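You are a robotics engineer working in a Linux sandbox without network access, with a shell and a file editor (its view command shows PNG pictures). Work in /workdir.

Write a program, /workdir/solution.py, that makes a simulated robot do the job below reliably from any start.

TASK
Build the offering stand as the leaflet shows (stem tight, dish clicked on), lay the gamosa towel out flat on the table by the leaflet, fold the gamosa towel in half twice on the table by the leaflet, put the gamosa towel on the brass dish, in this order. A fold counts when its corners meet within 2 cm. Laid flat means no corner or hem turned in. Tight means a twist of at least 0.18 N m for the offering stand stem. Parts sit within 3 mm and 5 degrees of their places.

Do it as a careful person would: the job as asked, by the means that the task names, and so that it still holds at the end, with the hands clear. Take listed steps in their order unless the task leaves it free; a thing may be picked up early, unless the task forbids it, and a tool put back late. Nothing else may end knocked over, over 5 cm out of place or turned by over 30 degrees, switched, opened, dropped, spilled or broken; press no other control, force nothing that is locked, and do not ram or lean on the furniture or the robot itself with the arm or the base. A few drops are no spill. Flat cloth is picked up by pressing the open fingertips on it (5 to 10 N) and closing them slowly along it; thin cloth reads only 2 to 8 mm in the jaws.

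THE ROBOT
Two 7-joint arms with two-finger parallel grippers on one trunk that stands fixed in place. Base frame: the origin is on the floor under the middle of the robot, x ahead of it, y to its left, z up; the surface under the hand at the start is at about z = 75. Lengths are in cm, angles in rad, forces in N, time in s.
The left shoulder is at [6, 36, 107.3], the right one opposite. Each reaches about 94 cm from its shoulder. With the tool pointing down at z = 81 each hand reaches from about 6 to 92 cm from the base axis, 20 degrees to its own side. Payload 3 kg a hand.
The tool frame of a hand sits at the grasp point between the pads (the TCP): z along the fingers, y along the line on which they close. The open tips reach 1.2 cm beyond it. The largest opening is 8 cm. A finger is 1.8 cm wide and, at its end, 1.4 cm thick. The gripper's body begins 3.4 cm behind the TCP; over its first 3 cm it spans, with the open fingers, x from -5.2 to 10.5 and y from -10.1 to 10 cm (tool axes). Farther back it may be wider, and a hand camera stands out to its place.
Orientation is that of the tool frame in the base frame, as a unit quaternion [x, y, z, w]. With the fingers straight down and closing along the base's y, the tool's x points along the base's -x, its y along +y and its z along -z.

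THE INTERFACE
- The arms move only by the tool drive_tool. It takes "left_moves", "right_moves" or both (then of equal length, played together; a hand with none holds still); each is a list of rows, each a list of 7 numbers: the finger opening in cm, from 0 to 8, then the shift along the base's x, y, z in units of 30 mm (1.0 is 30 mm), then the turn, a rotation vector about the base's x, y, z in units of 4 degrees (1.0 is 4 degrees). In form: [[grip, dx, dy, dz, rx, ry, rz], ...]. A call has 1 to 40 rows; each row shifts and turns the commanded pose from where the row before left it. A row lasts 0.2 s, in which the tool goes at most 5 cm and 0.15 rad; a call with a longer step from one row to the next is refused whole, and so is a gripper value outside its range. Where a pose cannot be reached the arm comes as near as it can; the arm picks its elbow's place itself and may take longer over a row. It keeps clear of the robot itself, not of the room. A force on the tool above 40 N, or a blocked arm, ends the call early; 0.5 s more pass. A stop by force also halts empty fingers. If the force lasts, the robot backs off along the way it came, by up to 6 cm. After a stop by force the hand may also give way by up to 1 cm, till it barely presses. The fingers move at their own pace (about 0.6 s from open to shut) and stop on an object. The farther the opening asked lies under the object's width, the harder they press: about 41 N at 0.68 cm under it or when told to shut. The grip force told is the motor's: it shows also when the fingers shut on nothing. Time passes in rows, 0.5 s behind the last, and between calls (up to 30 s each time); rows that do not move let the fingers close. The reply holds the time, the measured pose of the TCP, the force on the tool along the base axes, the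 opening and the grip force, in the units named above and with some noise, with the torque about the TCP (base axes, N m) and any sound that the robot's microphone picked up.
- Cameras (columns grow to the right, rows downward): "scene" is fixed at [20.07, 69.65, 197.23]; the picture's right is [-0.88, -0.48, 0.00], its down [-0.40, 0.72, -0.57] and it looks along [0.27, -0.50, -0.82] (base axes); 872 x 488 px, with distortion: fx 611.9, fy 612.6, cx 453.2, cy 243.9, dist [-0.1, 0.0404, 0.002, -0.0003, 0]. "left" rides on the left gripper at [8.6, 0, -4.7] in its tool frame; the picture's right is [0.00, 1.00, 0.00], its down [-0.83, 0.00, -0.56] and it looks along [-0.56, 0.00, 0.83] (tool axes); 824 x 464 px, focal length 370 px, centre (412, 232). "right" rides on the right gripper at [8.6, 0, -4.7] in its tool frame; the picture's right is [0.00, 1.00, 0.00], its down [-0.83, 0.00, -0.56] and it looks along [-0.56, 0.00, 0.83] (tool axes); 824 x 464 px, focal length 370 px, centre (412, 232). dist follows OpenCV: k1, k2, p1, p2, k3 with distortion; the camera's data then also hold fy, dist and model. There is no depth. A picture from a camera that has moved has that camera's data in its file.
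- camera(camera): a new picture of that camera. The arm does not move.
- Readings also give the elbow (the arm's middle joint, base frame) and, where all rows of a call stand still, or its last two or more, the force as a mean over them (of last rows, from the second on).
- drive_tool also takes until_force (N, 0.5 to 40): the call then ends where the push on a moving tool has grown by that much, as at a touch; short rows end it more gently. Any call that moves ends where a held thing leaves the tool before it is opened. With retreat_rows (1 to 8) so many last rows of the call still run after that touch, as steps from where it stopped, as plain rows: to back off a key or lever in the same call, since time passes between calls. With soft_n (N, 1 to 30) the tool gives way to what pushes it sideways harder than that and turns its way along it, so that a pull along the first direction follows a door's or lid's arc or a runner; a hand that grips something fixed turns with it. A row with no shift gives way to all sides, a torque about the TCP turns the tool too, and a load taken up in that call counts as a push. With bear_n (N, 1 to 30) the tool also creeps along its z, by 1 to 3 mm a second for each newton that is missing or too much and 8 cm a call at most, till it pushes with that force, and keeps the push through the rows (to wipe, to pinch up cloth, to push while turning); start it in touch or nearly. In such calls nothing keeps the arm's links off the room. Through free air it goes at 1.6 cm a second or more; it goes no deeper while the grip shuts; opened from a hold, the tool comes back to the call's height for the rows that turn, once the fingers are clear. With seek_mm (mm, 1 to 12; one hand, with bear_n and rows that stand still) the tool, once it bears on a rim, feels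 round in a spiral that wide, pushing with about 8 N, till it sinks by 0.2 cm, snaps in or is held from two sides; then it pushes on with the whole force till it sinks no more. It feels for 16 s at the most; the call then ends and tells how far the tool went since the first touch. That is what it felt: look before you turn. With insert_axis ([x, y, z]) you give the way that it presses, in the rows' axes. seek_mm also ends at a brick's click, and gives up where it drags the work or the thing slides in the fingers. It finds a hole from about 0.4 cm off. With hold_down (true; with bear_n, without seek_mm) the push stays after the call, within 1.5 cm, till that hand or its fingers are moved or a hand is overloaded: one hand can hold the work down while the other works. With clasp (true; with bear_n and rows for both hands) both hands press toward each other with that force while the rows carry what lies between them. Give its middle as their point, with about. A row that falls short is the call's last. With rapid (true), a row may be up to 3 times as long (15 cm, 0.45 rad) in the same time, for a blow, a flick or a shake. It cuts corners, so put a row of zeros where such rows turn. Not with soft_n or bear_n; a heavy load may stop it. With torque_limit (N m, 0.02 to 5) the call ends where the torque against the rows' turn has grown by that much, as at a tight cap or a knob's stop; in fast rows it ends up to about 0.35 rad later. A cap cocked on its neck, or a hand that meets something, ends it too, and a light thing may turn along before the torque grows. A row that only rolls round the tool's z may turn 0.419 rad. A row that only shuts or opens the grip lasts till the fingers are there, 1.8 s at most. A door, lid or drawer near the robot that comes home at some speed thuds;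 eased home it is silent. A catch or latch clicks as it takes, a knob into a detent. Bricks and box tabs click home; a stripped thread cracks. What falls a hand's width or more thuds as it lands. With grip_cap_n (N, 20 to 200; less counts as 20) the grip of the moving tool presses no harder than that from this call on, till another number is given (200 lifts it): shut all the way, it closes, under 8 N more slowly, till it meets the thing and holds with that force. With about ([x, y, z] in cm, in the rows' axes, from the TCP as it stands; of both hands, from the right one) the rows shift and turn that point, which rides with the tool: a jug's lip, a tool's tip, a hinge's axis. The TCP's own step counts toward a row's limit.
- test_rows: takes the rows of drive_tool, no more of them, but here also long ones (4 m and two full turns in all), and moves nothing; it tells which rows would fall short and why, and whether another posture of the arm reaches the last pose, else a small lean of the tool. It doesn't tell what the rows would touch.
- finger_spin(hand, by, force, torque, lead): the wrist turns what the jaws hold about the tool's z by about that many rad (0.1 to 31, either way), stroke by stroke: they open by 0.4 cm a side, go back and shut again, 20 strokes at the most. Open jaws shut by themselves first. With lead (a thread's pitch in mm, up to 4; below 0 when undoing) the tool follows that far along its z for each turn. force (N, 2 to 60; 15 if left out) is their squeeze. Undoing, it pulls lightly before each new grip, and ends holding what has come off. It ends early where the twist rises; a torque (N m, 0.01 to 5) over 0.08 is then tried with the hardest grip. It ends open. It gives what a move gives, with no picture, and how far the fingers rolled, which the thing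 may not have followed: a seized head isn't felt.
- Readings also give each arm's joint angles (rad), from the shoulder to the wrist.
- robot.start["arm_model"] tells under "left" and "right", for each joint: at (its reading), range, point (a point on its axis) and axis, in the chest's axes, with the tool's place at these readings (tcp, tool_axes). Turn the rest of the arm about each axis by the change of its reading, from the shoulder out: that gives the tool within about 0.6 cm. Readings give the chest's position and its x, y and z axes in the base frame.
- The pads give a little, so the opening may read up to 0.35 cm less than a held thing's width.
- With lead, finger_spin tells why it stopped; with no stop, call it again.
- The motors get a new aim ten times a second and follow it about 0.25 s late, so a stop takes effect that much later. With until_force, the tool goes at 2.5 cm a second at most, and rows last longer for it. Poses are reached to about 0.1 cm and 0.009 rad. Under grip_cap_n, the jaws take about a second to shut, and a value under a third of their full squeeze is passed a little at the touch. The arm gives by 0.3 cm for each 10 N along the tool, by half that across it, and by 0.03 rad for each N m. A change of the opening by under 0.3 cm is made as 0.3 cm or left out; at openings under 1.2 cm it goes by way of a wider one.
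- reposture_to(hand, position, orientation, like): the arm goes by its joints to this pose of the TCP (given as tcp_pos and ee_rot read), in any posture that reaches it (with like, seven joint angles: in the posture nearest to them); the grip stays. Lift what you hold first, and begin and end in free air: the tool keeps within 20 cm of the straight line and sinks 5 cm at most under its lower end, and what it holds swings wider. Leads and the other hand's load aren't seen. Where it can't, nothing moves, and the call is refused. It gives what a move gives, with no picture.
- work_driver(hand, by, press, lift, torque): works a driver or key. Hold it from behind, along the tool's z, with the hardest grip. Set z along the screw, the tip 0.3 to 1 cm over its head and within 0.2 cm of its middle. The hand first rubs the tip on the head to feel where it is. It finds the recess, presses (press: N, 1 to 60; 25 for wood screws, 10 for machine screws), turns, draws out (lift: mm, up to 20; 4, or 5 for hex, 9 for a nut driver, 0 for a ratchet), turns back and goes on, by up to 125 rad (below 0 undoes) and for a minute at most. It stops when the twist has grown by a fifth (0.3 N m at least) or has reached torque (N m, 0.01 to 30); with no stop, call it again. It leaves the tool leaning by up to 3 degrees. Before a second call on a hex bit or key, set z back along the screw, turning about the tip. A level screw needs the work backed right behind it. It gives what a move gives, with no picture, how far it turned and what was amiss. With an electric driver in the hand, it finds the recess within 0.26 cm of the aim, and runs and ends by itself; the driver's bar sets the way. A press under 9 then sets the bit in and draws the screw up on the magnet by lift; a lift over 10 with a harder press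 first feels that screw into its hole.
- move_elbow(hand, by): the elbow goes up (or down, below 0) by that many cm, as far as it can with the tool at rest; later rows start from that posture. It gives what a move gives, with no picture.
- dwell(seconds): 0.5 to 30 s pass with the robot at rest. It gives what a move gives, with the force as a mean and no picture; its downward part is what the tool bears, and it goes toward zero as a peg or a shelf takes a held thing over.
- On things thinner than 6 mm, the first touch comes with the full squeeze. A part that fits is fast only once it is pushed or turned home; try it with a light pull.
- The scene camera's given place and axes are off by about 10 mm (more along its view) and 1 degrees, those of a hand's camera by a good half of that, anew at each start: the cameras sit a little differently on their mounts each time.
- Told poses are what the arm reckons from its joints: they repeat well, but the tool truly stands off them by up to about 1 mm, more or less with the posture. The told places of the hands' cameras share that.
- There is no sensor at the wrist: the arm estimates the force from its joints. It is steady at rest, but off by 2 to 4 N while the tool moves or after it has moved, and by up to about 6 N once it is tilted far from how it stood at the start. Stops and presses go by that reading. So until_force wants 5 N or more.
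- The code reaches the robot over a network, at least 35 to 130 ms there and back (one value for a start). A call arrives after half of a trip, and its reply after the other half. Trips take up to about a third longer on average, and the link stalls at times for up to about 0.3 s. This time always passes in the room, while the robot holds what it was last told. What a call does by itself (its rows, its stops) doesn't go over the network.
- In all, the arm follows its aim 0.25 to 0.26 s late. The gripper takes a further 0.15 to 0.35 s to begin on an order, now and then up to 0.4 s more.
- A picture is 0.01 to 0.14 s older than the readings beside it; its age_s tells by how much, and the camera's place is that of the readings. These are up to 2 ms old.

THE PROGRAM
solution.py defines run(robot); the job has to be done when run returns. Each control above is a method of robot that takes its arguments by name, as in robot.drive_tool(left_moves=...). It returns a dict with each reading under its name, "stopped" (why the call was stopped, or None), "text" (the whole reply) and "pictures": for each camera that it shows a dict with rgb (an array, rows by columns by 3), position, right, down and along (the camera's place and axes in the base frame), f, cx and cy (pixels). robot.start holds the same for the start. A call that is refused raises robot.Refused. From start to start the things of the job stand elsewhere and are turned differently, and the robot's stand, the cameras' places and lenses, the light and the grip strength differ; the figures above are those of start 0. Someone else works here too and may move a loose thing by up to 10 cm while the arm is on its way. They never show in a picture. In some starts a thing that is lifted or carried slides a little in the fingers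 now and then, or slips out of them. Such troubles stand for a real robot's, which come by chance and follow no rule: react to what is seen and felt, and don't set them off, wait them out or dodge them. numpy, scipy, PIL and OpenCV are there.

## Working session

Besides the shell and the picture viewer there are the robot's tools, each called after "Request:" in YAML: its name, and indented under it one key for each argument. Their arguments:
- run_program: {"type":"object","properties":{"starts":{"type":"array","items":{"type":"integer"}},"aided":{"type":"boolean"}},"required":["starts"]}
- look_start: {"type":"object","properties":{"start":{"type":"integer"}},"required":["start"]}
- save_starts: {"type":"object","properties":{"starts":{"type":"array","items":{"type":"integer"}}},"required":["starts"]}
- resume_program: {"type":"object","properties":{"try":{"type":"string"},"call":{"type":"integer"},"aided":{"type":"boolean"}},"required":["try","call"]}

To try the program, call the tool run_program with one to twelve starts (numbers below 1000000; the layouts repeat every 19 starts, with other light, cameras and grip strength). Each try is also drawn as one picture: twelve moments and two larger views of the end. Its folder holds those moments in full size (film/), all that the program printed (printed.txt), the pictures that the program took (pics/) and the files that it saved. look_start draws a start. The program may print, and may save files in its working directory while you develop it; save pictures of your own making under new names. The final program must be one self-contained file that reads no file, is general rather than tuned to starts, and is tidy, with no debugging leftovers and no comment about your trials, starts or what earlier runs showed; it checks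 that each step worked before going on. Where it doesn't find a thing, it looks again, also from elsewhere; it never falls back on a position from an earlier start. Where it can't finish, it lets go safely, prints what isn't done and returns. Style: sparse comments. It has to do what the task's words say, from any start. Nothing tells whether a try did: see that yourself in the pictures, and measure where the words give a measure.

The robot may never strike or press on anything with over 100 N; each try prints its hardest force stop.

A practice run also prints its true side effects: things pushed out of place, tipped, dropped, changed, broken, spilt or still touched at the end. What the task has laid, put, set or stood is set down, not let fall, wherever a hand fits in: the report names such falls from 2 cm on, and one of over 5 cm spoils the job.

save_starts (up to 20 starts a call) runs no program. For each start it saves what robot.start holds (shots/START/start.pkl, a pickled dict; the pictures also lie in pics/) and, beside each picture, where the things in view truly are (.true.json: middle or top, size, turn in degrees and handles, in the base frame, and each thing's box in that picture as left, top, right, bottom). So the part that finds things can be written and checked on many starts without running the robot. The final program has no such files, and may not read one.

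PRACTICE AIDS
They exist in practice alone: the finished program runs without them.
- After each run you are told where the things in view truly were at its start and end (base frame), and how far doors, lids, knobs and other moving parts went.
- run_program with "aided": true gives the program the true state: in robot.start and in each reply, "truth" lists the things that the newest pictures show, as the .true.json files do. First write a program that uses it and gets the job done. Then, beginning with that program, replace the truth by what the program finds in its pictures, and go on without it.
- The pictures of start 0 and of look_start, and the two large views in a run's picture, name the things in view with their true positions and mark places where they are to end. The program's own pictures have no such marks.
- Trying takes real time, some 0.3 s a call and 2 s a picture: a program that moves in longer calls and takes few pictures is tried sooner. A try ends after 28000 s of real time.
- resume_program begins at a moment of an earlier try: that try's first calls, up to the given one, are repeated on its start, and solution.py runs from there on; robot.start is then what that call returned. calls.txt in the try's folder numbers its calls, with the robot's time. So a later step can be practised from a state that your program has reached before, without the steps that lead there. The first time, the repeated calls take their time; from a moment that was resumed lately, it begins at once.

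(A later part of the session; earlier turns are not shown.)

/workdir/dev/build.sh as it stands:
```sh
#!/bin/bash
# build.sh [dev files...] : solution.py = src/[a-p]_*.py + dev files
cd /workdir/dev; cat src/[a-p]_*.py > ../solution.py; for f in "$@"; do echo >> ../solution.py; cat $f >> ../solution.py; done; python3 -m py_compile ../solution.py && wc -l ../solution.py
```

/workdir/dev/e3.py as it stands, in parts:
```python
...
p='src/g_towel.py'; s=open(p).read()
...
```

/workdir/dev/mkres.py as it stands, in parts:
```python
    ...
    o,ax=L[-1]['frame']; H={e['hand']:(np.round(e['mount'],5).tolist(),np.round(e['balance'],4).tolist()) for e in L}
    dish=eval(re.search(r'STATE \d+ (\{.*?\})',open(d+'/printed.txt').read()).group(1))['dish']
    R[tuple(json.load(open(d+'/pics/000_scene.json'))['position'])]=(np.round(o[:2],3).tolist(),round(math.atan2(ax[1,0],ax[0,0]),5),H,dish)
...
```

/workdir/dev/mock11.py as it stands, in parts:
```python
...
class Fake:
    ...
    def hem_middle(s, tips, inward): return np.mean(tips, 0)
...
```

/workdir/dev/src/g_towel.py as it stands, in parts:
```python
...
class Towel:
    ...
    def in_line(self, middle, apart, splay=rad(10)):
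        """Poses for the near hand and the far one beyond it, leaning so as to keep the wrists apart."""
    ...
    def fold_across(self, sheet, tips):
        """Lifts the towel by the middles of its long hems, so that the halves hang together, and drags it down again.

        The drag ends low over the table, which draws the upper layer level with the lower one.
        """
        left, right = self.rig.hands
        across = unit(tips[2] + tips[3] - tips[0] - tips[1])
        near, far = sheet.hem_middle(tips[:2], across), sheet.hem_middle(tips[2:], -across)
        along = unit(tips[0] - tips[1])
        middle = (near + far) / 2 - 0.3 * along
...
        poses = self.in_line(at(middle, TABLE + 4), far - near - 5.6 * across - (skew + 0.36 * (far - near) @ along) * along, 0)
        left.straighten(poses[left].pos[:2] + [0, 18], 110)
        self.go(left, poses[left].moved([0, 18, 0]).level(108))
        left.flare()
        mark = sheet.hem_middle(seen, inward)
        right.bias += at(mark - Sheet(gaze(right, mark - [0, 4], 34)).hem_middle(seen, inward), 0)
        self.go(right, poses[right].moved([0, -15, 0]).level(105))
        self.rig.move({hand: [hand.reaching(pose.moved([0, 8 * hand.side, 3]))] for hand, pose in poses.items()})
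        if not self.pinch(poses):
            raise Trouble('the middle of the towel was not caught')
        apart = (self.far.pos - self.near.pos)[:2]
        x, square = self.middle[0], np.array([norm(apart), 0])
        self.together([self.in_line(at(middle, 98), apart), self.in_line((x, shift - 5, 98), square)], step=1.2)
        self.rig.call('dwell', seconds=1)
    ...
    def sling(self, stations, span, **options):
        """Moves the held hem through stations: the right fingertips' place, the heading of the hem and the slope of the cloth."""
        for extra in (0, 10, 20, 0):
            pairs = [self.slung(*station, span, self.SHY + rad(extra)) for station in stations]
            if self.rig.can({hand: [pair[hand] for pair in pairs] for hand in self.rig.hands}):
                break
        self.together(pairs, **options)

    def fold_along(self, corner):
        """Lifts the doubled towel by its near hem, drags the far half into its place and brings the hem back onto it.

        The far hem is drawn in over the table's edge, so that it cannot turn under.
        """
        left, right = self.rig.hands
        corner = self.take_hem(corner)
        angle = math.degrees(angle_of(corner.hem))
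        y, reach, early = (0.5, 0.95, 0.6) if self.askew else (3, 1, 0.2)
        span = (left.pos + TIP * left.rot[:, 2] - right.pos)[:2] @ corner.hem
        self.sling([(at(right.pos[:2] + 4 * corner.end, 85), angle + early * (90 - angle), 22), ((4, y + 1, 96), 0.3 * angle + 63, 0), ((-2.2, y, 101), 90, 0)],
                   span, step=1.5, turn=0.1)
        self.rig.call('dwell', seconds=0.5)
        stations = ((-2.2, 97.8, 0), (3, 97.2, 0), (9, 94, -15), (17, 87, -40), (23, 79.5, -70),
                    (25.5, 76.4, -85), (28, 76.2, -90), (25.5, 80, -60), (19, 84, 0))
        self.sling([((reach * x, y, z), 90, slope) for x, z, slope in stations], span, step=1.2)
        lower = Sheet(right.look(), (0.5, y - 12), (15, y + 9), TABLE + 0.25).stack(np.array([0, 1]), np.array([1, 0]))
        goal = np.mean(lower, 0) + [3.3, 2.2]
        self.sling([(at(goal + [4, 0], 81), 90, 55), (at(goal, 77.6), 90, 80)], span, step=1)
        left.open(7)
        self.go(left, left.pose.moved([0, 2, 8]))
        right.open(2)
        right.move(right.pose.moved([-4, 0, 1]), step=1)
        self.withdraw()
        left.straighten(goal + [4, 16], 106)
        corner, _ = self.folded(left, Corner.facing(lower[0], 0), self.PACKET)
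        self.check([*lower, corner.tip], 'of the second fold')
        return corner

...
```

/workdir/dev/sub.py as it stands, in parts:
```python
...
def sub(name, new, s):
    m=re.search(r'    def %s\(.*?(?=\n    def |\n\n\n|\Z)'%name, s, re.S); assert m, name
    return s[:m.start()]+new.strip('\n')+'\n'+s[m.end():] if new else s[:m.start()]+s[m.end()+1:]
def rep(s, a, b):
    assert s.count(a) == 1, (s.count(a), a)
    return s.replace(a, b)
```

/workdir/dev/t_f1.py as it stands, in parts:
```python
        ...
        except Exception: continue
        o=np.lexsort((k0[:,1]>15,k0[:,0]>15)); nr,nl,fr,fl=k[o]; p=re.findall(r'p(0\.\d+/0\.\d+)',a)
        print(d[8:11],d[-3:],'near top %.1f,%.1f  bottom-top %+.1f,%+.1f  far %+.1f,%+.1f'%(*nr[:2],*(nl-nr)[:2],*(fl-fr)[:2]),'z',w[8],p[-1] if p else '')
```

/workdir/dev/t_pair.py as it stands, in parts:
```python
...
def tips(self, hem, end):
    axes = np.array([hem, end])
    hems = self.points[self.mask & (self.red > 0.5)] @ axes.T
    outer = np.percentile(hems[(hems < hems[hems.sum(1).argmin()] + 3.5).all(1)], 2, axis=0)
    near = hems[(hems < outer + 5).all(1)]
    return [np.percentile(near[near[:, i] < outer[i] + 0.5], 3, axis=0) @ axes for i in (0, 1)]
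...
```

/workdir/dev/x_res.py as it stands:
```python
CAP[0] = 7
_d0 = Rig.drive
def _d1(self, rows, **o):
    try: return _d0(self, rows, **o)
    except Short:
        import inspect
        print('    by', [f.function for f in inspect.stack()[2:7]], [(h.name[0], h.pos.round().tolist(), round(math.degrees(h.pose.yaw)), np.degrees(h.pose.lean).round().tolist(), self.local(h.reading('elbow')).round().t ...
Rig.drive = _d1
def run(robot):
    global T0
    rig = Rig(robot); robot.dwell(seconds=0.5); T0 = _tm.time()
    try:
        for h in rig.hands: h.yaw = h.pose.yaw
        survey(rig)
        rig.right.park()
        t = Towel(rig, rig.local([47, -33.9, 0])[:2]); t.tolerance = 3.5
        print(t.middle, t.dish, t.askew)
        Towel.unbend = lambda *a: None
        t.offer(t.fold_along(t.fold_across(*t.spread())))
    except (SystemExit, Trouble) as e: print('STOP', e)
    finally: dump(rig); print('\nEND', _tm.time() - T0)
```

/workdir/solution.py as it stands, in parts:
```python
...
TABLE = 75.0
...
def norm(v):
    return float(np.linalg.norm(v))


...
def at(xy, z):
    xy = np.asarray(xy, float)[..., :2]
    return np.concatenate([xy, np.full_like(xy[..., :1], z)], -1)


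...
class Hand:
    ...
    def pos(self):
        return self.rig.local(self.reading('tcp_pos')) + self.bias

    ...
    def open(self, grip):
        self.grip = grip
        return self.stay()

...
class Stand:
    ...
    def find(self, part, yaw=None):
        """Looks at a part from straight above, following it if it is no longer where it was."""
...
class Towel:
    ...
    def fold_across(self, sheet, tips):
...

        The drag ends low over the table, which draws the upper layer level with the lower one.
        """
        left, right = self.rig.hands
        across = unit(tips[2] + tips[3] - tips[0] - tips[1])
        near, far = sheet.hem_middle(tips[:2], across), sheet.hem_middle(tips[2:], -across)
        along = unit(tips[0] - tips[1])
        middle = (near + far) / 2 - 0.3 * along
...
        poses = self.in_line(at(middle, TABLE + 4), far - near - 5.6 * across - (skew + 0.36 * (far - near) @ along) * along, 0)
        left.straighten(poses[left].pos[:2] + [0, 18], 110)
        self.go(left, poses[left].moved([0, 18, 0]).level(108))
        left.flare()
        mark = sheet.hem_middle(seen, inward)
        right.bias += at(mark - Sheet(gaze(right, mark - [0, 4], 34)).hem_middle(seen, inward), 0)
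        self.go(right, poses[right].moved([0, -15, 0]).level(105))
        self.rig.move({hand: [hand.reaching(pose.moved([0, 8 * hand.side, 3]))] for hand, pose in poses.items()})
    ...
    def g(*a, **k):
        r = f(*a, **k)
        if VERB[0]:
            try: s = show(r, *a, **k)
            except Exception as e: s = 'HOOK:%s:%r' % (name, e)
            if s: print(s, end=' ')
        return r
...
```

```bash
cd /workdir/dev; python3 - <<'EOF'
import re,glob,numpy as np
np.set_printoptions(precision=1,suppress=True,linewidth=200)
for run in ('12[1-8]','129','13[01]','132','133','136'):
    for f in sorted(glob.glob('/workdir/runs/%s_*/printed.txt'%run)):
        t=open(f).read()
        for m in re.finditer(r'W\d+ \d+ fold_across (\S+) (\S+) (\S+) (\S+) ',t):
            k=np.array([[float(x) for x in g.split(',')] for g in m.groups()])
            k=k[np.argsort(k[:,0])]; n,fa=k[:2],k[2:]
            if np.linalg.norm(n[0]-n[1])>5: continue
            pre=list(re.finditer(r'W\d+ \d+ (\w+) (\S+) (\S+) (\S+) (\S+) ',t[:m.start()]))
            if not pre: continue
            pre=pre[-1]
            q=np.array([[float(x) for x in g.split(',')] for g in pre.groups()[1:]]); q=q[np.argsort(q[:,0])]
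            nn,ff=q[:2][np.argsort(q[:2,1])],q[2:][np.argsort(q[2:,1])]
            al=(nn[1]-nn[0])[:2]; L=np.linalg.norm(al); al/=L
            shear=((ff.mean(0)-nn.mean(0))[:2])@al
            src=open(f.replace('printed.txt','solution.py')).read()
            sk=re.search(r'5\.6 \* across([^\n]*)',src); sk=sk.group(1)[:14] if sk else ''
            print(f.split('/')[3],pre.group(1)[:4],'near',(n[0]-n[1])[:2],'far',(fa[0]-fa[1])[:2],'lowx %.1f'%n[0][0],'tilt %.1f shear %.1f L %.1f'%(np.degrees(np.arctan2(al[0],al[1])),shear,L),sk, re.findall(r'p(0\.\d+/0\.\d+)',t[pre.start():m.start()]))
EOF
diff <(sed -n '/def fold_across/,/def pair/p' src_129/g_towel.py) <(sed -n '/def fold_across/,/def pair/p' src_136/g_towel.py); diff <(sed -n '/def pinch(/,/def clear/p' src_129/g_towel.py) <(sed -n '/def pinch(/,/def clear/p' src_136/g_towel.py)
```

```text
124_start153 smoo near [-1.1  0.8] far [-1.   0.7] lowx 2.5 tilt 0.1 shear -0.8 L 41.3 ) ['0.22/0.22']
124_start154 lay near [-1.   0.5] far [-1.2  0.4] lowx 2.5 tilt 0.8 shear -0.9 L 40.9 ) ['0.27/0.21']
124_start156 smoo near [-0.7  0.5] far [-0.9  0.4] lowx 2.5 tilt 2.5 shear -0.6 L 41.6 ) ['0.28/0.22']
124_start159 lay near [-0.2  0.7] far [-0.4  0.8] lowx 2.9 tilt -0.7 shear -0.1 L 40.9 ) ['0.23/0.22']
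124_start159 lay near [-0.3 -0.4] far [-1.9  1. ] lowx 2.8 tilt -2.7 shear 0.8 L 40.6 ) ['0.28/0.22']
124_start160 smoo near [-0.8  0.7] far [-0.9  0.9] lowx 2.7 tilt -1.4 shear -0.7 L 40.9 ) ['0.23/0.26']
124_start161 lay near [-0.1  0.5] far [-0.3  0.7] lowx 6.9 tilt -0.7 shear -0.0 L 40.8 ) ['0.23/0.23']
124_start165 lay near [-0.9  0.7] far [-0.5  0.3] lowx 2.7 tilt -0.4 shear -0.7 L 40.6 ) ['0.27/0.27']
124_start167 lay near [-0.7  0.6] far [-0.8  0.6] lowx 6.7 tilt -2.5 shear -0.6 L 41.0 ) ['0.24/0.27']
129_start171 lay near [-0.6  0.5] far [-0.3  0.2] lowx 2.2 tilt -1.0 shear -0.4 L 40.8  - 0.36 * ((fa ['0.26/0.28']
129_start172 lay near [-0.9  1.1] far [-1.   0.5] lowx 2.1 tilt 0.6 shear -0.6 L 40.8  - 0.36 * ((fa ['0.23/0.26']
129_start173 smoo near [-1.   0.6] far [-0.9  0.3] lowx 2.1 tilt -2.1 shear -0.5 L 41.5  - 0.36 * ((fa ['0.26/0.26']
129_start174 lay near [-0.5  0.4] far [-0.4  0.2] lowx 2.4 tilt 0.0 shear -0.2 L 41.2  - 0.36 * ((fa ['0.22/0.25']
129_start175 lay near [-1.   0.3] far [-1.   0.5] lowx 2.5 tilt 2.0 shear -1.0 L 40.7  - 0.36 * ((fa ['0.26/0.26']
129_start176 lay near [-0.6  0.5] far [-0.5  0.3] lowx 2.0 tilt 1.3 shear -0.2 L 40.5  - 0.36 * ((fa ['0.22/0.28']
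129_start177 lay near [-0.6  0.4] far [-0.9  0.3] lowx 2.4 tilt 3.0 shear -0.5 L 40.8  - 0.36 * ((fa ['0.25/0.25']
129_start178 lay near [-0.4 -0.1] far [-1.   1.2] lowx 2.7 tilt -5.8 shear 0.3 L 40.3  - 0.36 * ((fa ['0.26/0.26']
129_start180 smoo near [-1.4  1.4] far [-1.5  0.6] lowx 5.5 tilt -1.1 shear -0.6 L 41.5  - 0.36 * ((fa ['0.23/0.23']
129_start184 lay near [-0.4  0.6] far [-0.5  0.7] lowx 2.3 tilt -0.4 shear -0.2 L 40.7  - 0.36 * ((fa ['0.23/0.23']
129_start187 lay near [-0.8  0.6] far [-0.8  0.4] lowx 2.3 tilt 0.3 shear -0.6 L 40.6  - 0.36 * ((fa ['0.25/0.22']
129_start187 smoo near [-0.8  0.2] far [0.  0.9] lowx 4.1 tilt -1.5 shear -0.5 L 41.4  - 0.36 * ((fa ['0.25/0.22']
132_start179 lay near [-2.  3.] far [-2.   1.1] lowx 0.5 tilt -0.7 shear -0.6 L 40.7  + (0.3 - 0.36 ['0.23/0.23']
132_start179 lay near [-1.8  2. ] far [-1.8  0.7] lowx 1.2 tilt -1.0 shear -0.7 L 40.9  + (0.3 - 0.36 ['0.23/0.26']
132_start191 lay near [-1.2  1.4] far [-1.4  0.6] lowx 1.4 tilt 2.8 shear -0.3 L 41.1  + (0.3 - 0.36 ['0.22/0.26']
132_start192 lay near [-1.8  2.4] far [-2.   0.6] lowx 0.5 tilt 1.5 shear -0.5 L 41.0  + (0.3 - 0.36 ['0.26/0.26']
132_start194 lay near [-1.4  0.5] far [-1.2  0.3] lowx 0.8 tilt 3.0 shear -0.5 L 41.5  + (0.3 - 0.36 ['0.25/0.29']
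132_start195 lay near [-1.1  0.3] far [-1.   0.3] lowx 0.7 tilt 0.4 shear -0.5 L 40.9  + (0.3 - 0.36 ['0.25/0.28']
132_start198 lay near [-1.6  0.3] far [-1.5  0.4] lowx 0.5 tilt -0.4 shear -0.7 L 40.3  + (0.3 - 0.36 ['0.23/0.27']
132_start203 lay near [-0.6  0.6] far [-0.6  0.1] lowx 2.3 tilt 1.1 shear -0.2 L 40.4  + (0.3 - 0.36 ['0.27/0.27']
132_start206 lay near [-0.5  0.2] far [-0.6  0.6] lowx 0.6 tilt 1.0 shear -0.6 L 40.9  + (0.3 - 0.36 ['0.23/0.22']
133_start210 smoo near [-1.1  0.7] far [-1.1  0.5] lowx 1.9 tilt 0.6 shear -0.7 L 41.2  - (0.18 + 0.3 ['0.25/0.25']
133_start211 smoo near [-0.9  0.6] far [-0.9  0.3] lowx 2.9 tilt 0.6 shear -0.4 L 41.6  - (0.18 + 0.3 ['0.26/0.26']
133_start213 smoo near [-1.7 -0.3] far [-0.9  0.4] lowx 2.0 tilt 2.3 shear -1.7 L 40.6  - (0.18 + 0.3 ['0.21/0.27']
133_start216 smoo near [-0.8  0.7] far [-0.9  0.6] lowx 2.3 tilt -0.8 shear -0.4 L 41.4  - (0.18 + 0.3 ['0.28/0.22']
133_start217 smoo near [-1.   0.7] far [-1.   0.4] lowx 2.2 tilt -1.4 shear -0.6 L 41.4  - (0.18 + 0.3 ['0.27/0.27']
133_start218 smoo near [-0.8  0.6] far [-0.6  0.3] lowx 6.0 tilt -1.0 shear -0.3 L 41.4  - (0.18 + 0.3 ['0.26/0.26']
133_start222 lay near [-0.5  0.7] far [-0.8  0.6] lowx 2.2 tilt -0.4 shear -0.4 L 40.7  - (0.18 + 0.3 ['0.21/0.21']
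133_start224 lay near [-1.   0.7] far [-1.1  0. ] lowx 6.7 tilt -0.4 shear -0.2 L 40.7  - (0.18 + 0.3 ['0.25/0.25']
133_start226 lay near [-0.8  0.5] far [-1.   0.6] lowx 6.6 tilt 0.4 shear -0.7 L 40.7  - (0.18 + 0.3 ['0.21/0.21']
136_start228 lay near [-1.1  0.9] far [-1.   0.2] lowx 2.2 tilt 0.7 shear -0.5 L 40.7  - (0.18 + 0.3 ['0.25/0.27']
136_start229 smoo near [-0.9  0.8] far [-1.2  0.4] lowx 2.5 tilt 1.0 shear -0.6 L 41.3  - (0.18 + 0.3 ['0.22/0.29']
136_start231 smoo near [-1.2  0.9] far [-0.9  0.6] lowx 2.3 tilt 2.1 shear -0.4 L 41.4  - (0.18 + 0.3 ['0.22/0.24']
136_start232 lay near [-1.4  2.5] far [-1.5  0.4] lowx 1.1 tilt 2.5 shear -0.2 L 40.7  - (0.18 + 0.3 ['0.27/0.27']
136_start233 smoo near [-0.9  0.4] far [-0.8  0.4] lowx 2.4 tilt 0.6 shear -0.6 L 41.5  - (0.18 + 0.3 ['0.25/0.27']
136_start234 lay near [-0.9  1. ] far [-0.8  0.2] lowx 2.3 tilt 1.3 shear -0.4 L 40.4  - (0.18 + 0.3 ['0.26/0.26']
136_start237 smoo near [-1.2  0.9] far [-1.   0.5] lowx 6.2 tilt -1.4 shear -0.6 L 41.5  - (0.18 + 0.3 ['0.23/0.23']
136_start238 lay near [-0.7  0.3] far [-1.   0.6] lowx 2.5 tilt 6.4 shear -0.4 L 40.2  - (0.18 + 0.3 ['0.26/0.26']
136_start240 lay near [-1.   0.6] far [-1.   0.2] lowx 2.4 tilt 0.8 shear -0.7 L 40.6  - (0.18 + 0.3 ['0.23/0.27']
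136_start244 lay near [-1.1  0.6] far [-1.3  0.1] lowx 3.0 tilt 0.3 shear -0.6 L 40.9  - (0.18 + 0.3 ['0.21/0.21']
136_start246 untu near [-0.6  0.6] far [-0.6  0.1] lowx 2.1 tilt 0.8 shear 0.1 L 41.4  - (0.18 + 0.3 ['0.22/0.29']
11c11,12
<         poses = self.in_line(at(middle, TABLE + 4), far - near - 5.6 * across - 0.36 * ((far - near) @ along) * along, 0)
---
>         poses = self.in_line(at(middle, TABLE + 4), far - near - 5.6 * across - (0.18 + 0.36 * (far - near) @ along) * along, 0)
>         left.straighten(poses[left].pos[:2] + [0, 18], 110)
1c1
<     def pinch(self, poses):
---
>     def pinch(self, poses, force=7):
10c10
<             self.rig.drive({hand: [[grip] + [0.0] * 6 for grip in (4.4, 4.4, 4.4, 4.4, 3.3, 2.3, 1.3, 0.0, 0.0)] for hand in poses}, bear_n=7)
---
>             self.rig.drive({hand: [[grip] + [0.0] * 6 for grip in (4.4, 4.4, 4.4, 4.4, 3.3, 2.3, 1.3, 0.0, 0.0)] for hand in poses}, bear_n=force)
```

```bash
cd /workdir/dev; sed 's/t.offer(t.fold_along(t.fold_across(\*t.spread())))/t.fold_across(*t.spread())/' x_res.py > x_res1.py; ./build.sh x_hook.py x_tow.py x_res1.py; sed -i 's/(0, -5.5, tips\[2:\], -across)/(0.6, -5.5, tips[2:], -across)/' ../solution.py
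```

```text
2052 ../solution.py
```

Request:
resume_program:
  try: "139_start258"
  call: 323
  aided: true

```text
start 258: the program ran to its end; ended at 640 s after 48 calls; force stops 0; side effects: none; picture: runs/142_start258/film.png
truly, at the start (base frame, cm): offering stand foot middle [48.1, -34.0, 80.3], turned -132.0 degrees; petal ring middle [44.9, -13.0, 75.6], turned -67.0 degrees; silver collar middle [35.5, -19.0, 76.0], turned -58.0 degrees; offering stand stem middle [29.0, -25.5, 77.4], turned 154.0 degrees; brass dish middle [63.6, -12.7, 76.7], turned -135.0 degrees; gamosa towel middle [80.8, 13.6, 76.9], its own corners [[79.1, 20.8, 76.1], [70.0, 11.8, 78.3], [72.1, 1.5, 76.1], [88.5, 13.1, 75.1]], 28% lying open; table by the leaflet top [66.8, -10.3, 75.0], turned -135.0 degrees; brass dish top [63.6, -12.7, 76.5], turned -135.0 degrees; offering stand leaflet middle [84.8, -28.3, 88.3], turned -135.0 degrees
truly, at the end (base frame, cm): offering stand foot middle [47.0, -33.9, 80.3], turned -141.0 degrees; brass dish middle [47.0, -33.9, 91.8], turned 179.0 degrees; gamosa towel middle [69.6, 1.2, 75.2], its own corners [[72.3, -15.1, 75.2], [72.3, -14.5, 75.1], [53.1, 3.9, 75.1], [53.1, 3.3, 75.4]], 51% lying open; table by the leaflet top [66.8, -10.3, 75.0], turned -135.0 degrees; brass dish top [47.0, -33.9, 91.5], turned 179.0 degrees
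~r [16.5  12.66] [ 25.24 -30.99] True
<0.9,32.0R0.9 4.4,-8.6L0.9 27.0,34.1L0.9 30.0,-7.4R0.7> b0.01 b-0.06 b-0.01 b0.04 ~l p0.23/0.23 ~r 
 W47 13 fold_across 30.0,0.2,75.2 29.6,0.6,75.1 3.0,0.2,75.1 3.4,-0.3,75.4 0.51 76.7  PAIRS 0.6 0.7 
END 102.30169725418091
```

```bash
cd /workdir/dev; sed -i 's/(0.6, -5.5, tips\[2:\], -across)/(-0.6, -5.5, tips[2:], -across)/' ../solution.py
```

```text
(no output)
```

Request:
resume_program:
  try: "139_start258"
  call: 323
  aided: true

```text
start 258: the program ran to its end; ended at 656 s after 56 calls; force stops 0; side effects: none; picture: runs/143_start258/film.png
truly, at the start (base frame, cm): offering stand foot middle [48.1, -34.0, 80.3], turned -132.0 degrees; petal ring middle [44.9, -13.0, 75.6], turned -67.0 degrees; silver collar middle [35.5, -19.0, 76.0], turned -58.0 degrees; offering stand stem middle [29.0, -25.5, 77.4], turned 154.0 degrees; brass dish middle [63.6, -12.7, 76.7], turned -135.0 degrees; gamosa towel middle [80.8, 13.6, 76.9], its own corners [[79.1, 20.8, 76.1], [70.0, 11.8, 78.3], [72.1, 1.5, 76.1], [88.5, 13.1, 75.1]], 28% lying open; table by the leaflet top [66.8, -10.3, 75.0], turned -135.0 degrees; brass dish top [63.6, -12.7, 76.5], turned -135.0 degrees; offering stand leaflet middle [84.8, -28.3, 88.3], turned -135.0 degrees
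truly, at the end (base frame, cm): offering stand foot middle [47.0, -33.9, 80.3], turned -141.0 degrees; brass dish middle [47.0, -33.9, 91.8], turned 179.0 degrees; gamosa towel middle [69.9, 2.5, 75.3], its own corners [[71.2, -13.9, 75.1], [70.7, -13.3, 75.1], [53.8, 7.4, 75.1], [54.4, 6.0, 75.3]], 51% lying open; table by the leaflet top [66.8, -10.3, 75.0], turned -135.0 degrees; brass dish top [47.0, -33.9, 91.5], turned 179.0 degrees
~r [16.5  12.66] [ 25.24 -30.99] True
<4.4,-8.6L0.9 1.0,31.8R0.9 27.0,33.8L0.8 30.0,-7.4R0.7> b-0.15 b-0.21 b0.14 b0.28 ~r 
 W28 15 smooth 30.3,-6.8,75.1 27.2,34.0,75.1 0.8,32.5,75.5 4.3,-9.1,75.1 1.0 75.8  <27.4,33.8L0.9 0.9,32.6R0.9 30.5,-7.1R0.9 4.5,-9.2L0.9> b0.07 b-0.05 b0.35 b0.43 ~l p0.23/0.26 ~r 
 W55 16 fold_across 28.4,0.3,75.1 27.6,0.3,75.1 1.0,3.1,75.1 2.4,2.6,75.3 0.51 78.3  PAIRS 0.8 1.5 
END 126.8123083114624
```

```bash
cd /workdir/dev; python3 - <<'EOF'
import re,glob,numpy as np
np.set_printoptions(precision=1,suppress=True,linewidth=200)
for f in sorted(glob.glob('/workdir/runs/*/printed.txt')):
    if f.split('/')[3][:3]>'128': continue
    t=open(f).read()
    for m in re.finditer(r'fold_across \[*([-\d.]+, ?[-\d.]+, ?[-\d.]+)\]?,? \[?([-\d.]+, ?[-\d.]+, ?[-\d.]+)\]?,? \[?([-\d.]+, ?[-\d.]+, ?[-\d.]+)\]?,? \[?([-\d.]+, ?[-\d.]+, ?[-\d.]+)',t):
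        k=np.array([[float(x) for x in g.split(',')] for g in m.groups()])
        k=k[np.argsort(k[:,0])]; n,fa=k[:2],k[2:]
        if np.linalg.norm(n[0]-n[1])>5: continue
        src=open(f.replace('printed.txt','solution.py')).read()
        src=src[src.find('def fold_across'):][:2500]
        sk=re.search(r'\(near \+ far\) / 2([^\n]*)',src); sk=sk.group(1)[:40] if sk else '?'
        print(f.split('/')[3],'near',(n[0]-n[1])[:2],'far',(fa[0]-fa[1])[:2],'low',n[0][:2],fa[0][:2],sk)
EOF
```

```text
097_start100 near [-4.2  1.5] far [-4.3 -3.2] low [1.3 4.6] [27.8  2.7] ?
100_start100 near [-0.8  1. ] far [-1.   0.4] low [3.  4.1] [29.4  4.6] , far - near - 5.6 * across
107_start100 near [-1.  -1.2] far [-1.1  0.5] low [-2.4  3.9] [21.7  4.2] , far - near - 5.6 * across
113_start116 near [-0.9  0.5] far [-1.2  0.6] low [3.  5.2] [29.4  5.6] 
118_start135 near [-1.1  0.5] far [-1.1  0.6] low [2.5 5.4] [29.2  5.6] 
118_start137 near [-0.8  0.9] far [-1.   0.6] low [2.3 5.9] [28.7  5.5] 
118_start143 near [-1.2  0.5] far [-1.3  0.7] low [2.4 5.4] [28.9  5.4] 
118_start149 near [-0.8  0.3] far [-1.3  0.4] low [2.9 5.1] [29.1  5.3] 
124_start153 near [-1.1  0.8] far [-1.   0.7] low [2.5 5.8] [29.1  5.4] 
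124_start154 near [-1.   0.5] far [-1.2  0.4] low [2.5 5.5] [29.   5.3] 
124_start156 near [-0.7  0.5] far [-0.9  0.4] low [2.5 5.3] [29.   5.2] 
124_start159 near [-0.2  0.7] far [-0.4  0.8] low [2.9 5.5] [29.4  5.7] 
124_start159 near [-0.3 -0.4] far [-1.9  1. ] low [2.8 5.1] [27.7  6.1] 
124_start160 near [-0.8  0.7] far [-0.9  0.9] low [2.7 5.3] [29.2  5.7] 
124_start161 near [-0.1  0.5] far [-0.3  0.7] low [6.9 5.5] [33.5  5.7] 
124_start165 near [-0.9  0.7] far [-0.5  0.3] low [2.7 5.4] [29.5  5.2] 
124_start167 near [-0.7  0.6] far [-0.8  0.6] low [6.7 5.4] [33.3  5.5] 
```

```bash
cd /workdir/dev; python3 - <<'EOF'
exec(open('/workdir/dev/sub.py').read())
p='/workdir/dev/src/g_towel.py'; s=open(p).read()
s=rep(s,'middle = (near + far) / 2 - 0.3 * along','middle = (near + far) / 2 - 0.1 * along')
s=rep(s,'''        skew, shift, seen, inward = (0, -5.5, tips[2:], -across) if self.askew else (0.18, 0, tips[:2], across)
        poses = self.in_line(at(middle, TABLE + 4), far - near - 5.6 * across - (skew + 0.36 * (far - near) @ along) * along, 0)
''','''        shift, mark, seen, inward = (-5.5, far, tips[2:], -across) if self.askew else (0, near, tips[:2], across)
        poses = self.in_line(at(middle, TABLE + 4), far - near - 5.6 * across - 0.2 * along, 0)
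''')
s=rep(s,'''        mark = sheet.hem_middle(seen, inward)
''','')
s=rep(s,'''        self.sling([(at(right.pos[:2] + 4 * corner.end, 85), angle + early * (90 - angle), 22), ((4, y + 1, 96), 0.3 * angle + 63, 0), ((-2.2, y, 101), 90, 0)],
                   span, step=1.5, turn=0.1)
''','''        self.sling([(at(right.pos[:2] + 4 * corner.end, 85), angle + early * (90 - angle), 22),
                    ((4, y + 1, 96), 0.3 * angle + 63, 0), ((-2.2, y, 101), 90, 0)], span, step=1.5, turn=0.1)
''')
open(p,'w').write(s)
EOF
sed -n '/def fold_across/,/def pair/p' src/g_towel.py; timeout 100 python3 mock.py | tail -4; timeout 100 python3 mock11.py | grep -v "unbend\|rise"; ./build.sh; cp ../solution.py clean_144.py
```

```text
    def fold_across(self, sheet, tips):
        """Lifts the towel by the middles of its long hems, so that the halves hang together, and drags it down again.

        The drag ends low over the table, which draws the upper layer level with the lower one.
        """
        left, right = self.rig.hands
        across = unit(tips[2] + tips[3] - tips[0] - tips[1])
        near, far = sheet.hem_middle(tips[:2], across), sheet.hem_middle(tips[2:], -across)
        along = unit(tips[0] - tips[1])
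        middle = (near + far) / 2 - 0.1 * along
        shift, mark, seen, inward = (-5.5, far, tips[2:], -across) if self.askew else (0, near, tips[:2], across)
        poses = self.in_line(at(middle, TABLE + 4), far - near - 5.6 * across - 0.2 * along, 0)
        left.straighten(poses[left].pos[:2] + [0, 18], 110)
        self.go(left, poses[left].moved([0, 18, 0]).level(108))
        left.flare()
        right.bias += at(mark - Sheet(gaze(right, mark - [0, 4], 34)).hem_middle(seen, inward), 0)
        self.go(right, poses[right].moved([0, -15, 0]).level(105))
        self.rig.move({hand: [hand.reaching(pose.moved([0, 8 * hand.side, 3]))] for hand, pose in poses.items()})
        if not self.pinch(poses):
            raise Trouble('the middle of the towel was not caught')
        apart = (self.far.pos - self.near.pos)[:2]
        x, square = self.middle[0], np.array([norm(apart), 0])
        self.together([self.in_line(at(middle, 98), apart), self.in_line((x, shift - 5, 98), square)], step=1.2)
        self.rig.call('dwell', seconds=1)
        self.together([self.in_line((x, shift + y, z), square) for y, z in
                       ((-4, 95.5), (3, 92), (11, 86), (18.5, 81), (22, 77.2), (24, 76.8), (22.5, 79.5))], step=1.2)
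        self.let_go(4)
        self.withdraw()
        return Corner.facing((x - self.WIDTH / 2, shift + 4), 0)

    def pair(self, sheet, hem, end):
50.9 5.9 (21.5, -27) smooth the way would graze the dish ['unbend', 'go', 'move', 'move']
50.9 5.9 (21.5, -27) all the way would graze the dish ['fold_across', 'together', 'move']
50.9 5.9 (27, -31) smooth the way would graze the dish ['unbend', 'go', 'move', 'move']
ok
   [ 26.1 -27.5] right -0.5 [13.6 -4.3 88.4] 45 [0. 0.] ['together', 'carry', 'lay', '<lambda>']
   [ 26.1 -27.5] right 1.2 [15.5 -2.4 90.4] 76 [0. 0.] ['withdraw', 'untuck', '<lambda>', '<module>']
   [ 26.1 -27.5] right 0.6 [26.8 -9.5 95.5] 180 [15.  0.] ['together', 'fold_across', '<lambda>', '<module>']
   [ 25.4 -29. ] right 0.2 [14.8 -4.3 90.4] 45 [0. 0.] ['together', 'carry', 'lay', '<lambda>']
   [ 25.4 -29. ] right 0.9 [26.8 -2.5 92. ] 180 [15.  0.] ['together', 'fold_across', '<lambda>', '<module>']
ok
1943 ../solution.py
```

Request:
run_program:
  starts: [277,296,259,260,261,262,263,264,265,266,267,268]

```text
start 277: the program ran to its end; ended at 721 s after 386 calls; force stops 0; side effects: none; picture: runs/144_start277/film.png
truly, at the start (base frame, cm): offering stand foot middle [48.1, -34.0, 80.3], turned -132.0 degrees; petal ring middle [44.9, -13.0, 75.6], turned -67.0 degrees; silver collar middle [35.5, -19.0, 76.0], turned -58.0 degrees; offering stand stem middle [29.0, -25.5, 77.4], turned 154.0 degrees; brass dish middle [63.6, -12.7, 76.7], turned -135.0 degrees; gamosa towel middle [80.8, 13.6, 76.9], its own corners [[79.2, 20.8, 76.1], [70.0, 11.8, 78.3], [72.1, 1.5, 76.1], [88.5, 13.0, 75.1]], 28% lying open; table by the leaflet top [66.8, -10.3, 75.0], turned -135.0 degrees; brass dish top [63.6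, -12.7, 76.5], turned -135.0 degrees; offering stand leaflet middle [84.8, -28.3, 88.3], turned -135.0 degrees
truly, at the end (base frame, cm): offering stand foot middle [48.3, -34.0, 80.3], turned -163.0 degrees; brass dish middle [48.3, -34.0, 91.8], turned 179.0 degrees; gamosa towel middle [47.9, -32.9, 92.0], its own corners [[38.9, -40.8, 91.7], [39.3, -40.2, 91.9], [38.7, -40.1, 91.9], [39.5, -40.6, 92.4]], 27% lying open; table by the leaflet top [66.8, -10.3, 75.0], turned -135.0 degrees; brass dish top [48.3, -34.0, 91.5], turned 179.0 degrees

start 296: the program ran to its end; ended at 877 s after 506 calls; force stops 0; side effects: none; picture: runs/144_start296/film.png
truly, at the start (base frame, cm): offering stand foot middle [48.1, -34.0, 80.3], turned -132.0 degrees; petal ring middle [44.9, -13.0, 75.6], turned -67.0 degrees; silver collar middle [35.5, -19.0, 76.0], turned -58.0 degrees; offering stand stem middle [29.0, -25.5, 77.4], turned 154.0 degrees; brass dish middle [63.6, -12.7, 76.7], turned -135.0 degrees; gamosa towel middle [80.8, 13.6, 76.9], its own corners [[79.1, 20.8, 76.1], [70.0, 11.8, 78.3], [72.1, 1.5, 76.1], [88.5, 13.1, 75.1]], 28% lying open; table by the leaflet top [66.8, -10.3, 75.0], turned -135.0 degrees; brass dish top [63.6, -12.7, 76.5], turned -135.0 degrees; offering stand leaflet middle [84.8, -28.3, 88.3], turned -135.0 degrees
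truly, at the end (base frame, cm): offering stand foot middle [48.4, -33.6, 80.3], turned -139.0 degrees; brass dish middle [48.4, -33.6, 91.7], turned 171.0 degrees; gamosa towel middle [48.0, -32.0, 92.0], its own corners [[39.1, -39.7, 91.7], [38.7, -39.1, 91.7], [38.6, -39.3, 92.2], [39.7, -39.9, 92.2]], 27% lying open; table by the leaflet top [66.8, -10.3, 75.0], turned -135.0 degrees; brass dish top [48.4, -33.6, 91.5], turned 171.0 degrees
Could not click the dish on: it slipped out of the fingers.
Could not click the dish on: it slipped out of the fingers.
Could not take a second corner: the corner was not caught.

start 259: the program ran to its end; ended at 675 s after 366 calls; force stops 0; side effects: none; picture: runs/144_start259/film.png
truly, at the start (base frame, cm): offering stand foot middle [77.9, -30.0, 80.3], turned -90.0 degrees; petal ring middle [61.0, -18.8, 75.6], turned 11.0 degrees; silver collar middle [61.1, -27.1, 76.0], turned 7.0 degrees; offering stand stem middle [59.1, -37.1, 77.4], turned -169.0 degrees; brass dish middle [74.0, -4.0, 76.7], turned -90.0 degrees; gamosa towel middle [67.5, 26.8, 76.9], its own corners [[61.2, 30.7, 76.1], [61.1, 17.8, 78.3], [70.0, 12.1, 76.1], [73.4, 31.9, 75.1]], 28% lying open; table by the leaflet top [74.5, 0.0, 75.0], turned -90.0 degrees; brass dish top [74.0, -4.0, 76.5], turned -90.0 degrees
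truly, at the end (base frame, cm): offering stand foot middle [79.9, -29.7, 80.3], turned -114.0 degrees; brass dish middle [79.9, -29.7, 91.8], turned -85.0 degrees; gamosa towel middle [79.0, -28.9, 91.9], its own corners [[79.1, -40.7, 91.7], [78.4, -40.4, 91.9], [78.1, -40.4, 92.0], [79.0, -40.4, 92.8]], 27% lying open; table by the leaflet top [74.5, 0.0, 75.0], turned -90.0 degrees; brass dish top [79.9, -29.7, 91.5], turned -85.0 degrees

start 260: the program ran to its end; ended at 804 s after 429 calls; force stops 0; side effects: none; picture: runs/144_start260/film.png
truly, at the start (base frame, cm): offering stand foot middle [61.3, -19.3, 80.3], turned -89.0 degrees; petal ring middle [42.3, -7.1, 75.6], turned 2.0 degrees; silver collar middle [42.7, -18.5, 76.0], turned -10.0 degrees; offering stand stem middle [43.9, -27.8, 77.4], turned -175.0 degrees; brass dish middle [59.0, 6.0, 76.7], turned -90.0 degrees; gamosa towel middle [52.5, 36.8, 76.9], its own corners [[46.3, 40.7, 76.1], [46.1, 27.8, 78.3], [55.0, 22.0, 76.1], [58.4, 41.8, 75.1]], 28% lying open; table by the leaflet top [59.5, 10.0, 75.0], turned -90.0 degrees; brass dish top [59.0, 6.0, 76.5], turned -90.0 degrees; offering stand leaflet middle [85.0, 10.0, 88.3], turned -90.0 degrees
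truly, at the end (base frame, cm): offering stand foot middle [62.3, -19.6, 80.3], turned -111.0 degrees; brass dish middle [62.3, -19.6, 91.8], turned -135.0 degrees; gamosa towel middle [61.5, -18.7, 92.0], its own corners [[60.8, -30.4, 91.7], [60.5, -30.4, 92.0], [60.2, -30.3, 92.4], [61.4, -29.6, 92.9]], 27% lying open; table by the leaflet top [59.5, 10.0, 75.0], turned -90.0 degrees; brass dish top [62.3, -19.6, 91.5], turned -135.0 degrees
Could not put the stem on the rod: the stem has moved.

start 261: the program ran to its end; ended at 639 s after 359 calls; force stops 0; side effects: none; picture: runs/144_start261/film.png
truly, at the start (base frame, cm): offering stand foot middle [77.1, -30.1, 80.3], turned -91.0 degrees; petal ring middle [61.3, -16.8, 75.6], turned -25.0 degrees; silver collar middle [57.6, -28.3, 76.0], turned 6.0 degrees; offering stand stem middle [59.3, -37.8, 77.4], turned -161.0 degrees; brass dish middle [74.0, -4.0, 76.7], turned -90.0 degrees; gamosa towel middle [67.5, 26.8, 76.9], its own corners [[61.3, 30.7, 76.1], [61.1, 17.8, 78.3], [70.0, 12.0, 76.1], [73.4, 31.8, 75.1]], 28% lying open; table by the leaflet top [74.5, 0.0, 75.0], turned -90.0 degrees; brass dish top [74.0, -4.0, 76.5], turned -90.0 degrees
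truly, at the end (base frame, cm): offering stand foot middle [78.8, -30.0, 80.3], turned -109.0 degrees; petal ring middle [78.8, -30.0, 82.0], turned -43.0 degrees; silver collar middle [78.7, -29.9, 83.6], turned -12.0 degrees; offering stand stem middle [78.8, -30.0, 87.9], turned -151.0 degrees; brass dish middle [78.8, -30.0, 91.8], turned -86.0 degrees; gamosa towel middle [77.9, -29.6, 91.9], its own corners [[77.6, -41.5, 91.7], [77.4, -41.1, 91.9], [76.9, -41.2, 91.9], [77.9, -41.0, 92.2]], 27% lying open; table by the leaflet top [74.5, 0.0, 75.0], turned -90.0 degrees; brass dish top [78.8, -30.0, 91.5], turned -86.0 degrees

start 262: the program ran to its end; ended at 671 s after 359 calls; force stops 0; side effects: none; picture: runs/144_start262/film.png
truly, at the start (base frame, cm): offering stand foot middle [50.0, -35.5, 80.3], turned -90.0 degrees; petal ring middle [35.3, -23.1, 75.6], turned 12.0 degrees; silver collar middle [33.9, -32.6, 76.0], turned -20.0 degrees; offering stand stem middle [34.8, -41.8, 77.4], turned -164.0 degrees; brass dish middle [49.0, -9.0, 76.7], turned -90.0 degrees; gamosa towel middle [42.5, 21.8, 76.9], its own corners [[36.2, 25.7, 76.1], [36.1, 12.8, 78.3], [45.0, 7.1, 76.1], [48.4, 26.8, 75.1]], 28% lying open; table by the leaflet top [49.5, -5.0, 75.0], turned -90.0 degrees; brass dish top [49.0, -9.0, 76.5], turned -90.0 degrees; offering stand leaflet middle [75.0, -5.0, 88.3], turned -90.0 degrees
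truly, at the end (base frame, cm): offering stand foot middle [50.6, -35.5, 80.3], turned -94.0 degrees; brass dish middle [50.6, -35.5, 91.7], turned -105.0 degrees; gamosa towel middle [50.0, -34.1, 92.0], its own corners [[49.7, -46.1, 91.7], [49.1, -45.8, 91.8], [48.6, -45.5, 92.1], [49.7, -45.4, 92.4]], 27% lying open; table by the leaflet top [49.5, -5.0, 75.0], turned -90.0 degrees; brass dish top [50.6, -35.5, 91.5], turned -105.0 degrees

start 263: the program ran to its end; ended at 648 s after 371 calls; force stops 0; side effects: none; picture: runs/144_start263/film.png
truly, at the start (base frame, cm): offering stand foot middle [60.4, -29.3, 80.3], turned -91.0 degrees; petal ring middle [44.4, -16.3, 75.6], turned 20.0 degrees; silver collar middle [46.2, -27.7, 76.0], turned 2.0 degrees; offering stand stem middle [45.3, -37.3, 77.4], turned -168.0 degrees; brass dish middle [59.0, -4.0, 76.7], turned -90.0 degrees; gamosa towel middle [52.5, 26.8, 76.9], its own corners [[46.2, 30.7, 76.1], [46.1, 17.8, 78.3], [55.0, 12.1, 76.1], [58.4, 31.9, 75.1]], 28% lying open; table by the leaflet top [59.5, 0.0, 75.0], turned -90.0 degrees; brass dish top [59.0, -4.0, 76.5], turned -90.0 degrees
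truly, at the end (base frame, cm): offering stand foot middle [60.7, -28.6, 80.3], turned -99.0 degrees; brass dish middle [60.7, -28.6, 91.7], turned -141.0 degrees; gamosa towel middle [59.7, -28.2, 91.9], its own corners [[59.7, -40.1, 91.7], [58.9, -39.8, 91.7], [58.7, -39.8, 91.9], [59.6, -39.7, 92.2]], 27% lying open; table by the leaflet top [59.5, 0.0, 75.0], turned -90.0 degrees; brass dish top [60.7, -28.6, 91.5], turned -141.0 degrees

start 264: the program ran to its end; ended at 207 s after 125 calls; force stops 6, the hardest at 52 N; side effects: none; picture: runs/144_start264/film.png
truly, at the start (base frame, cm): offering stand foot middle [49.1, -34.8, 80.3], turned -89.0 degrees; petal ring middle [34.0, -23.8, 75.6], turned -11.0 degrees; silver collar middle [32.2, -31.8, 76.0], turned 1.0 degrees; offering stand stem middle [33.1, -42.2, 77.4], turned -157.0 degrees; brass dish middle [49.0, -9.0, 76.7], turned -90.0 degrees; gamosa towel middle [42.5, 21.8, 76.9], its own corners [[36.2, 25.7, 76.1], [36.1, 12.8, 78.3], [45.0, 7.1, 76.1], [48.4, 26.8, 75.1]], 28% lying open; table by the leaflet top [49.5, -5.0, 75.0], turned -90.0 degrees; brass dish top [49.0, -9.0, 76.5], turned -90.0 degrees; offering stand leaflet middle [75.0, -5.0, 88.3], turned -90.0 degrees
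truly, at the end (base frame, cm): offering stand foot middle [59.4, -27.1, 80.3], turned -75.0 degrees; petal ring middle [59.4, -27.1, 82.0], turned 9.0 degrees; silver collar middle [59.4, -27.0, 83.6], turned 16.0 degrees; offering stand stem middle [59.4, -27.1, 88.5], turned -111.0 degrees; brass dish middle [49.3, -6.4, 76.7], turned -75.0 degrees; gamosa towel middle [42.5, 21.8, 76.9], its own corners [[36.2, 25.7, 76.1], [36.1, 12.8, 78.3], [44.9, 7.1, 75.9], [48.4, 26.9, 75.1]], 28% lying open; table by the leaflet top [49.5, -5.0, 75.0], turned -90.0 degrees; brass dish top [49.3, -6.4, 76.5], turned -75.0 degrees
Could not put the stem on the rod: it did not go onto the rod.
Could not put the stem on the rod: the arm met something.
Could not put the stem on the rod: the arm met something.
Could not put the stem on the rod: the arm met something.
Could not put the stem on the rod: the arm met something.
Could not put the stem on the rod: the arm met something.
Not done: put the stem on the rod, and what follows it.

start 265: the program ran to its end; ended at 640 s after 363 calls; force stops 0; side effects: none; picture: runs/144_start265/film.png
truly, at the start (base frame, cm): offering stand foot middle [70.0, -35.5, 80.3], turned -90.0 degrees; petal ring middle [54.6, -23.2, 75.6], turned 9.0 degrees; silver collar middle [54.3, -32.7, 76.0], turned -5.0 degrees; offering stand stem middle [54.6, -42.2, 77.4], turned -148.0 degrees; brass dish middle [69.0, -9.0, 76.7], turned -90.0 degrees; gamosa towel middle [62.5, 21.8, 76.9], its own corners [[56.3, 25.7, 76.1], [56.1, 12.8, 78.3], [65.0, 7.0, 76.1], [68.4, 26.8, 75.1]], 28% lying open; table by the leaflet top [69.5, -5.0, 75.0], turned -90.0 degrees; brass dish top [69.0, -9.0, 76.5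], turned -90.0 degrees; offering stand leaflet middle [95.0, -5.0, 88.3], turned -90.0 degrees
truly, at the end (base frame, cm): offering stand foot middle [72.3, -35.3, 80.3], turned -105.0 degrees; brass dish middle [72.3, -35.3, 91.8], turned -120.0 degrees; gamosa towel middle [72.0, -34.3, 92.0], its own corners [[71.2, -45.9, 91.7], [70.7, -45.8, 91.8], [71.0, -46.1, 91.9], [71.8, -45.9, 92.5]], 27% lying open; table by the leaflet top [69.5, -5.0, 75.0], turned -90.0 degrees; brass dish top [72.3, -35.3, 91.5], turned -120.0 degrees

start 266: the program ran to its end; ended at 726 s after 392 calls; force stops 0; side effects: none; picture: runs/144_start266/film.png
truly, at the start (base frame, cm): offering stand foot middle [77.1, -29.3, 80.3], turned -91.0 degrees; petal ring middle [59.9, -17.0, 75.6], turned -21.0 degrees; silver collar middle [61.4, -27.8, 76.0], turned -9.0 degrees; offering stand stem middle [60.2, -37.5, 77.4], turned -160.0 degrees; brass dish middle [74.0, -4.0, 76.7], turned -90.0 degrees; gamosa towel middle [67.5, 26.8, 76.9], its own corners [[61.3, 30.7, 76.1], [61.1, 17.8, 78.3], [70.0, 12.0, 76.1], [73.4, 31.8, 75.1]], 28% lying open; table by the leaflet top [74.5, 0.0, 75.0], turned -90.0 degrees; brass dish top [74.0, -4.0, 76.5], turned -90.0 degrees
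truly, at the end (base frame, cm): offering stand foot middle [78.0, -28.5, 80.3], turned -111.0 degrees; petal ring middle [78.0, -28.5, 82.0], turned -41.0 degrees; silver collar middle [78.1, -28.5, 83.6], turned -36.0 degrees; brass dish middle [78.0, -28.5, 91.8], turned -89.0 degrees; gamosa towel middle [76.6, -28.2, 92.1], its own corners [[75.9, -40.4, 92.1], [75.4, -40.1, 92.3], [75.0, -39.1, 92.3], [75.9, -38.8, 92.7]], 28% lying open; table by the leaflet top [74.5, 0.0, 75.0], turned -90.0 degrees; brass dish top [78.0, -28.5, 91.5], turned -89.0 degrees
Could not put the silver collar on the rod: the silver collar has moved.

start 267: the program ran to its end; ended at 611 s after 337 calls; force stops 0; side effects: none; picture: runs/144_start267/film.png
truly, at the start (base frame, cm): offering stand foot middle [70.2, -34.2, 80.3], turned -90.0 degrees; petal ring middle [55.2, -24.2, 75.6], turned 9.0 degrees; silver collar middle [54.6, -32.8, 76.0], turned -16.0 degrees; offering stand stem middle [54.5, -42.1, 77.4], turned -167.0 degrees; brass dish middle [69.0, -9.0, 76.7], turned -90.0 degrees; gamosa towel middle [62.5, 21.8, 76.9], its own corners [[56.3, 25.7, 76.1], [56.1, 12.8, 78.3], [65.0, 7.0, 76.1], [68.4, 26.8, 75.1]], 28% lying open; table by the leaflet top [69.5, -5.0, 75.0], turned -90.0 degrees; brass dish top [69.0, -9.0, 76.5], turned -90.0 degrees
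truly, at the end (base frame, cm): offering stand foot middle [71.8, -33.6, 80.3], turned -100.0 degrees; brass dish middle [71.8, -33.6, 91.8], turned -118.0 degrees; gamosa towel middle [70.7, -32.9, 92.0], its own corners [[70.1, -44.8, 91.7], [69.6, -44.5, 91.8], [69.6, -44.3, 92.0], [70.6, -44.3, 92.2]], 27% lying open; table by the leaflet top [69.5, -5.0, 75.0], turned -90.0 degrees; brass dish top [71.8, -33.6, 91.5], turned -118.0 degrees

start 268: the program ran to its end; ended at 733 s after 386 calls; force stops 0; side effects: none; picture: runs/144_start268/film.png
truly, at the start (base frame, cm): offering stand foot middle [65.0, -30.5, 80.3], turned -90.0 degrees; petal ring middle [48.4, -17.5, 75.6], turned 8.0 degrees; silver collar middle [50.0, -28.0, 76.0], turned 5.0 degrees; offering stand stem middle [49.0, -37.3, 77.4], turned -170.0 degrees; brass dish middle [64.0, -4.0, 76.7], turned -90.0 degrees; gamosa towel middle [57.5, 26.8, 76.9], its own corners [[51.2, 30.7, 76.1], [51.1, 17.8, 78.3], [60.0, 12.1, 76.1], [63.4, 31.9, 75.1]], 28% lying open; table by the leaflet top [64.5, 0.0, 75.0], turned -90.0 degrees; brass dish top [64.0, -4.0, 76.5], turned -90.0 degrees; offering stand leaflet middle [90.0, 0.0, 88.3], turned -90.0 degrees
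truly, at the end (base frame, cm): offering stand foot middle [64.7, -30.3, 80.3], turned -95.0 degrees; brass dish middle [64.7, -30.3, 91.8], turned -136.0 degrees; gamosa towel middle [63.8, -29.6, 92.0], its own corners [[62.6, -41.6, 91.7], [62.2, -41.1, 91.8], [61.7, -40.9, 92.0], [62.8, -40.9, 92.2]], 27% lying open; table by the leaflet top [64.5, 0.0, 75.0], turned -90.0 degrees; brass dish top [64.7, -30.3, 91.5], turned -136.0 degrees
```

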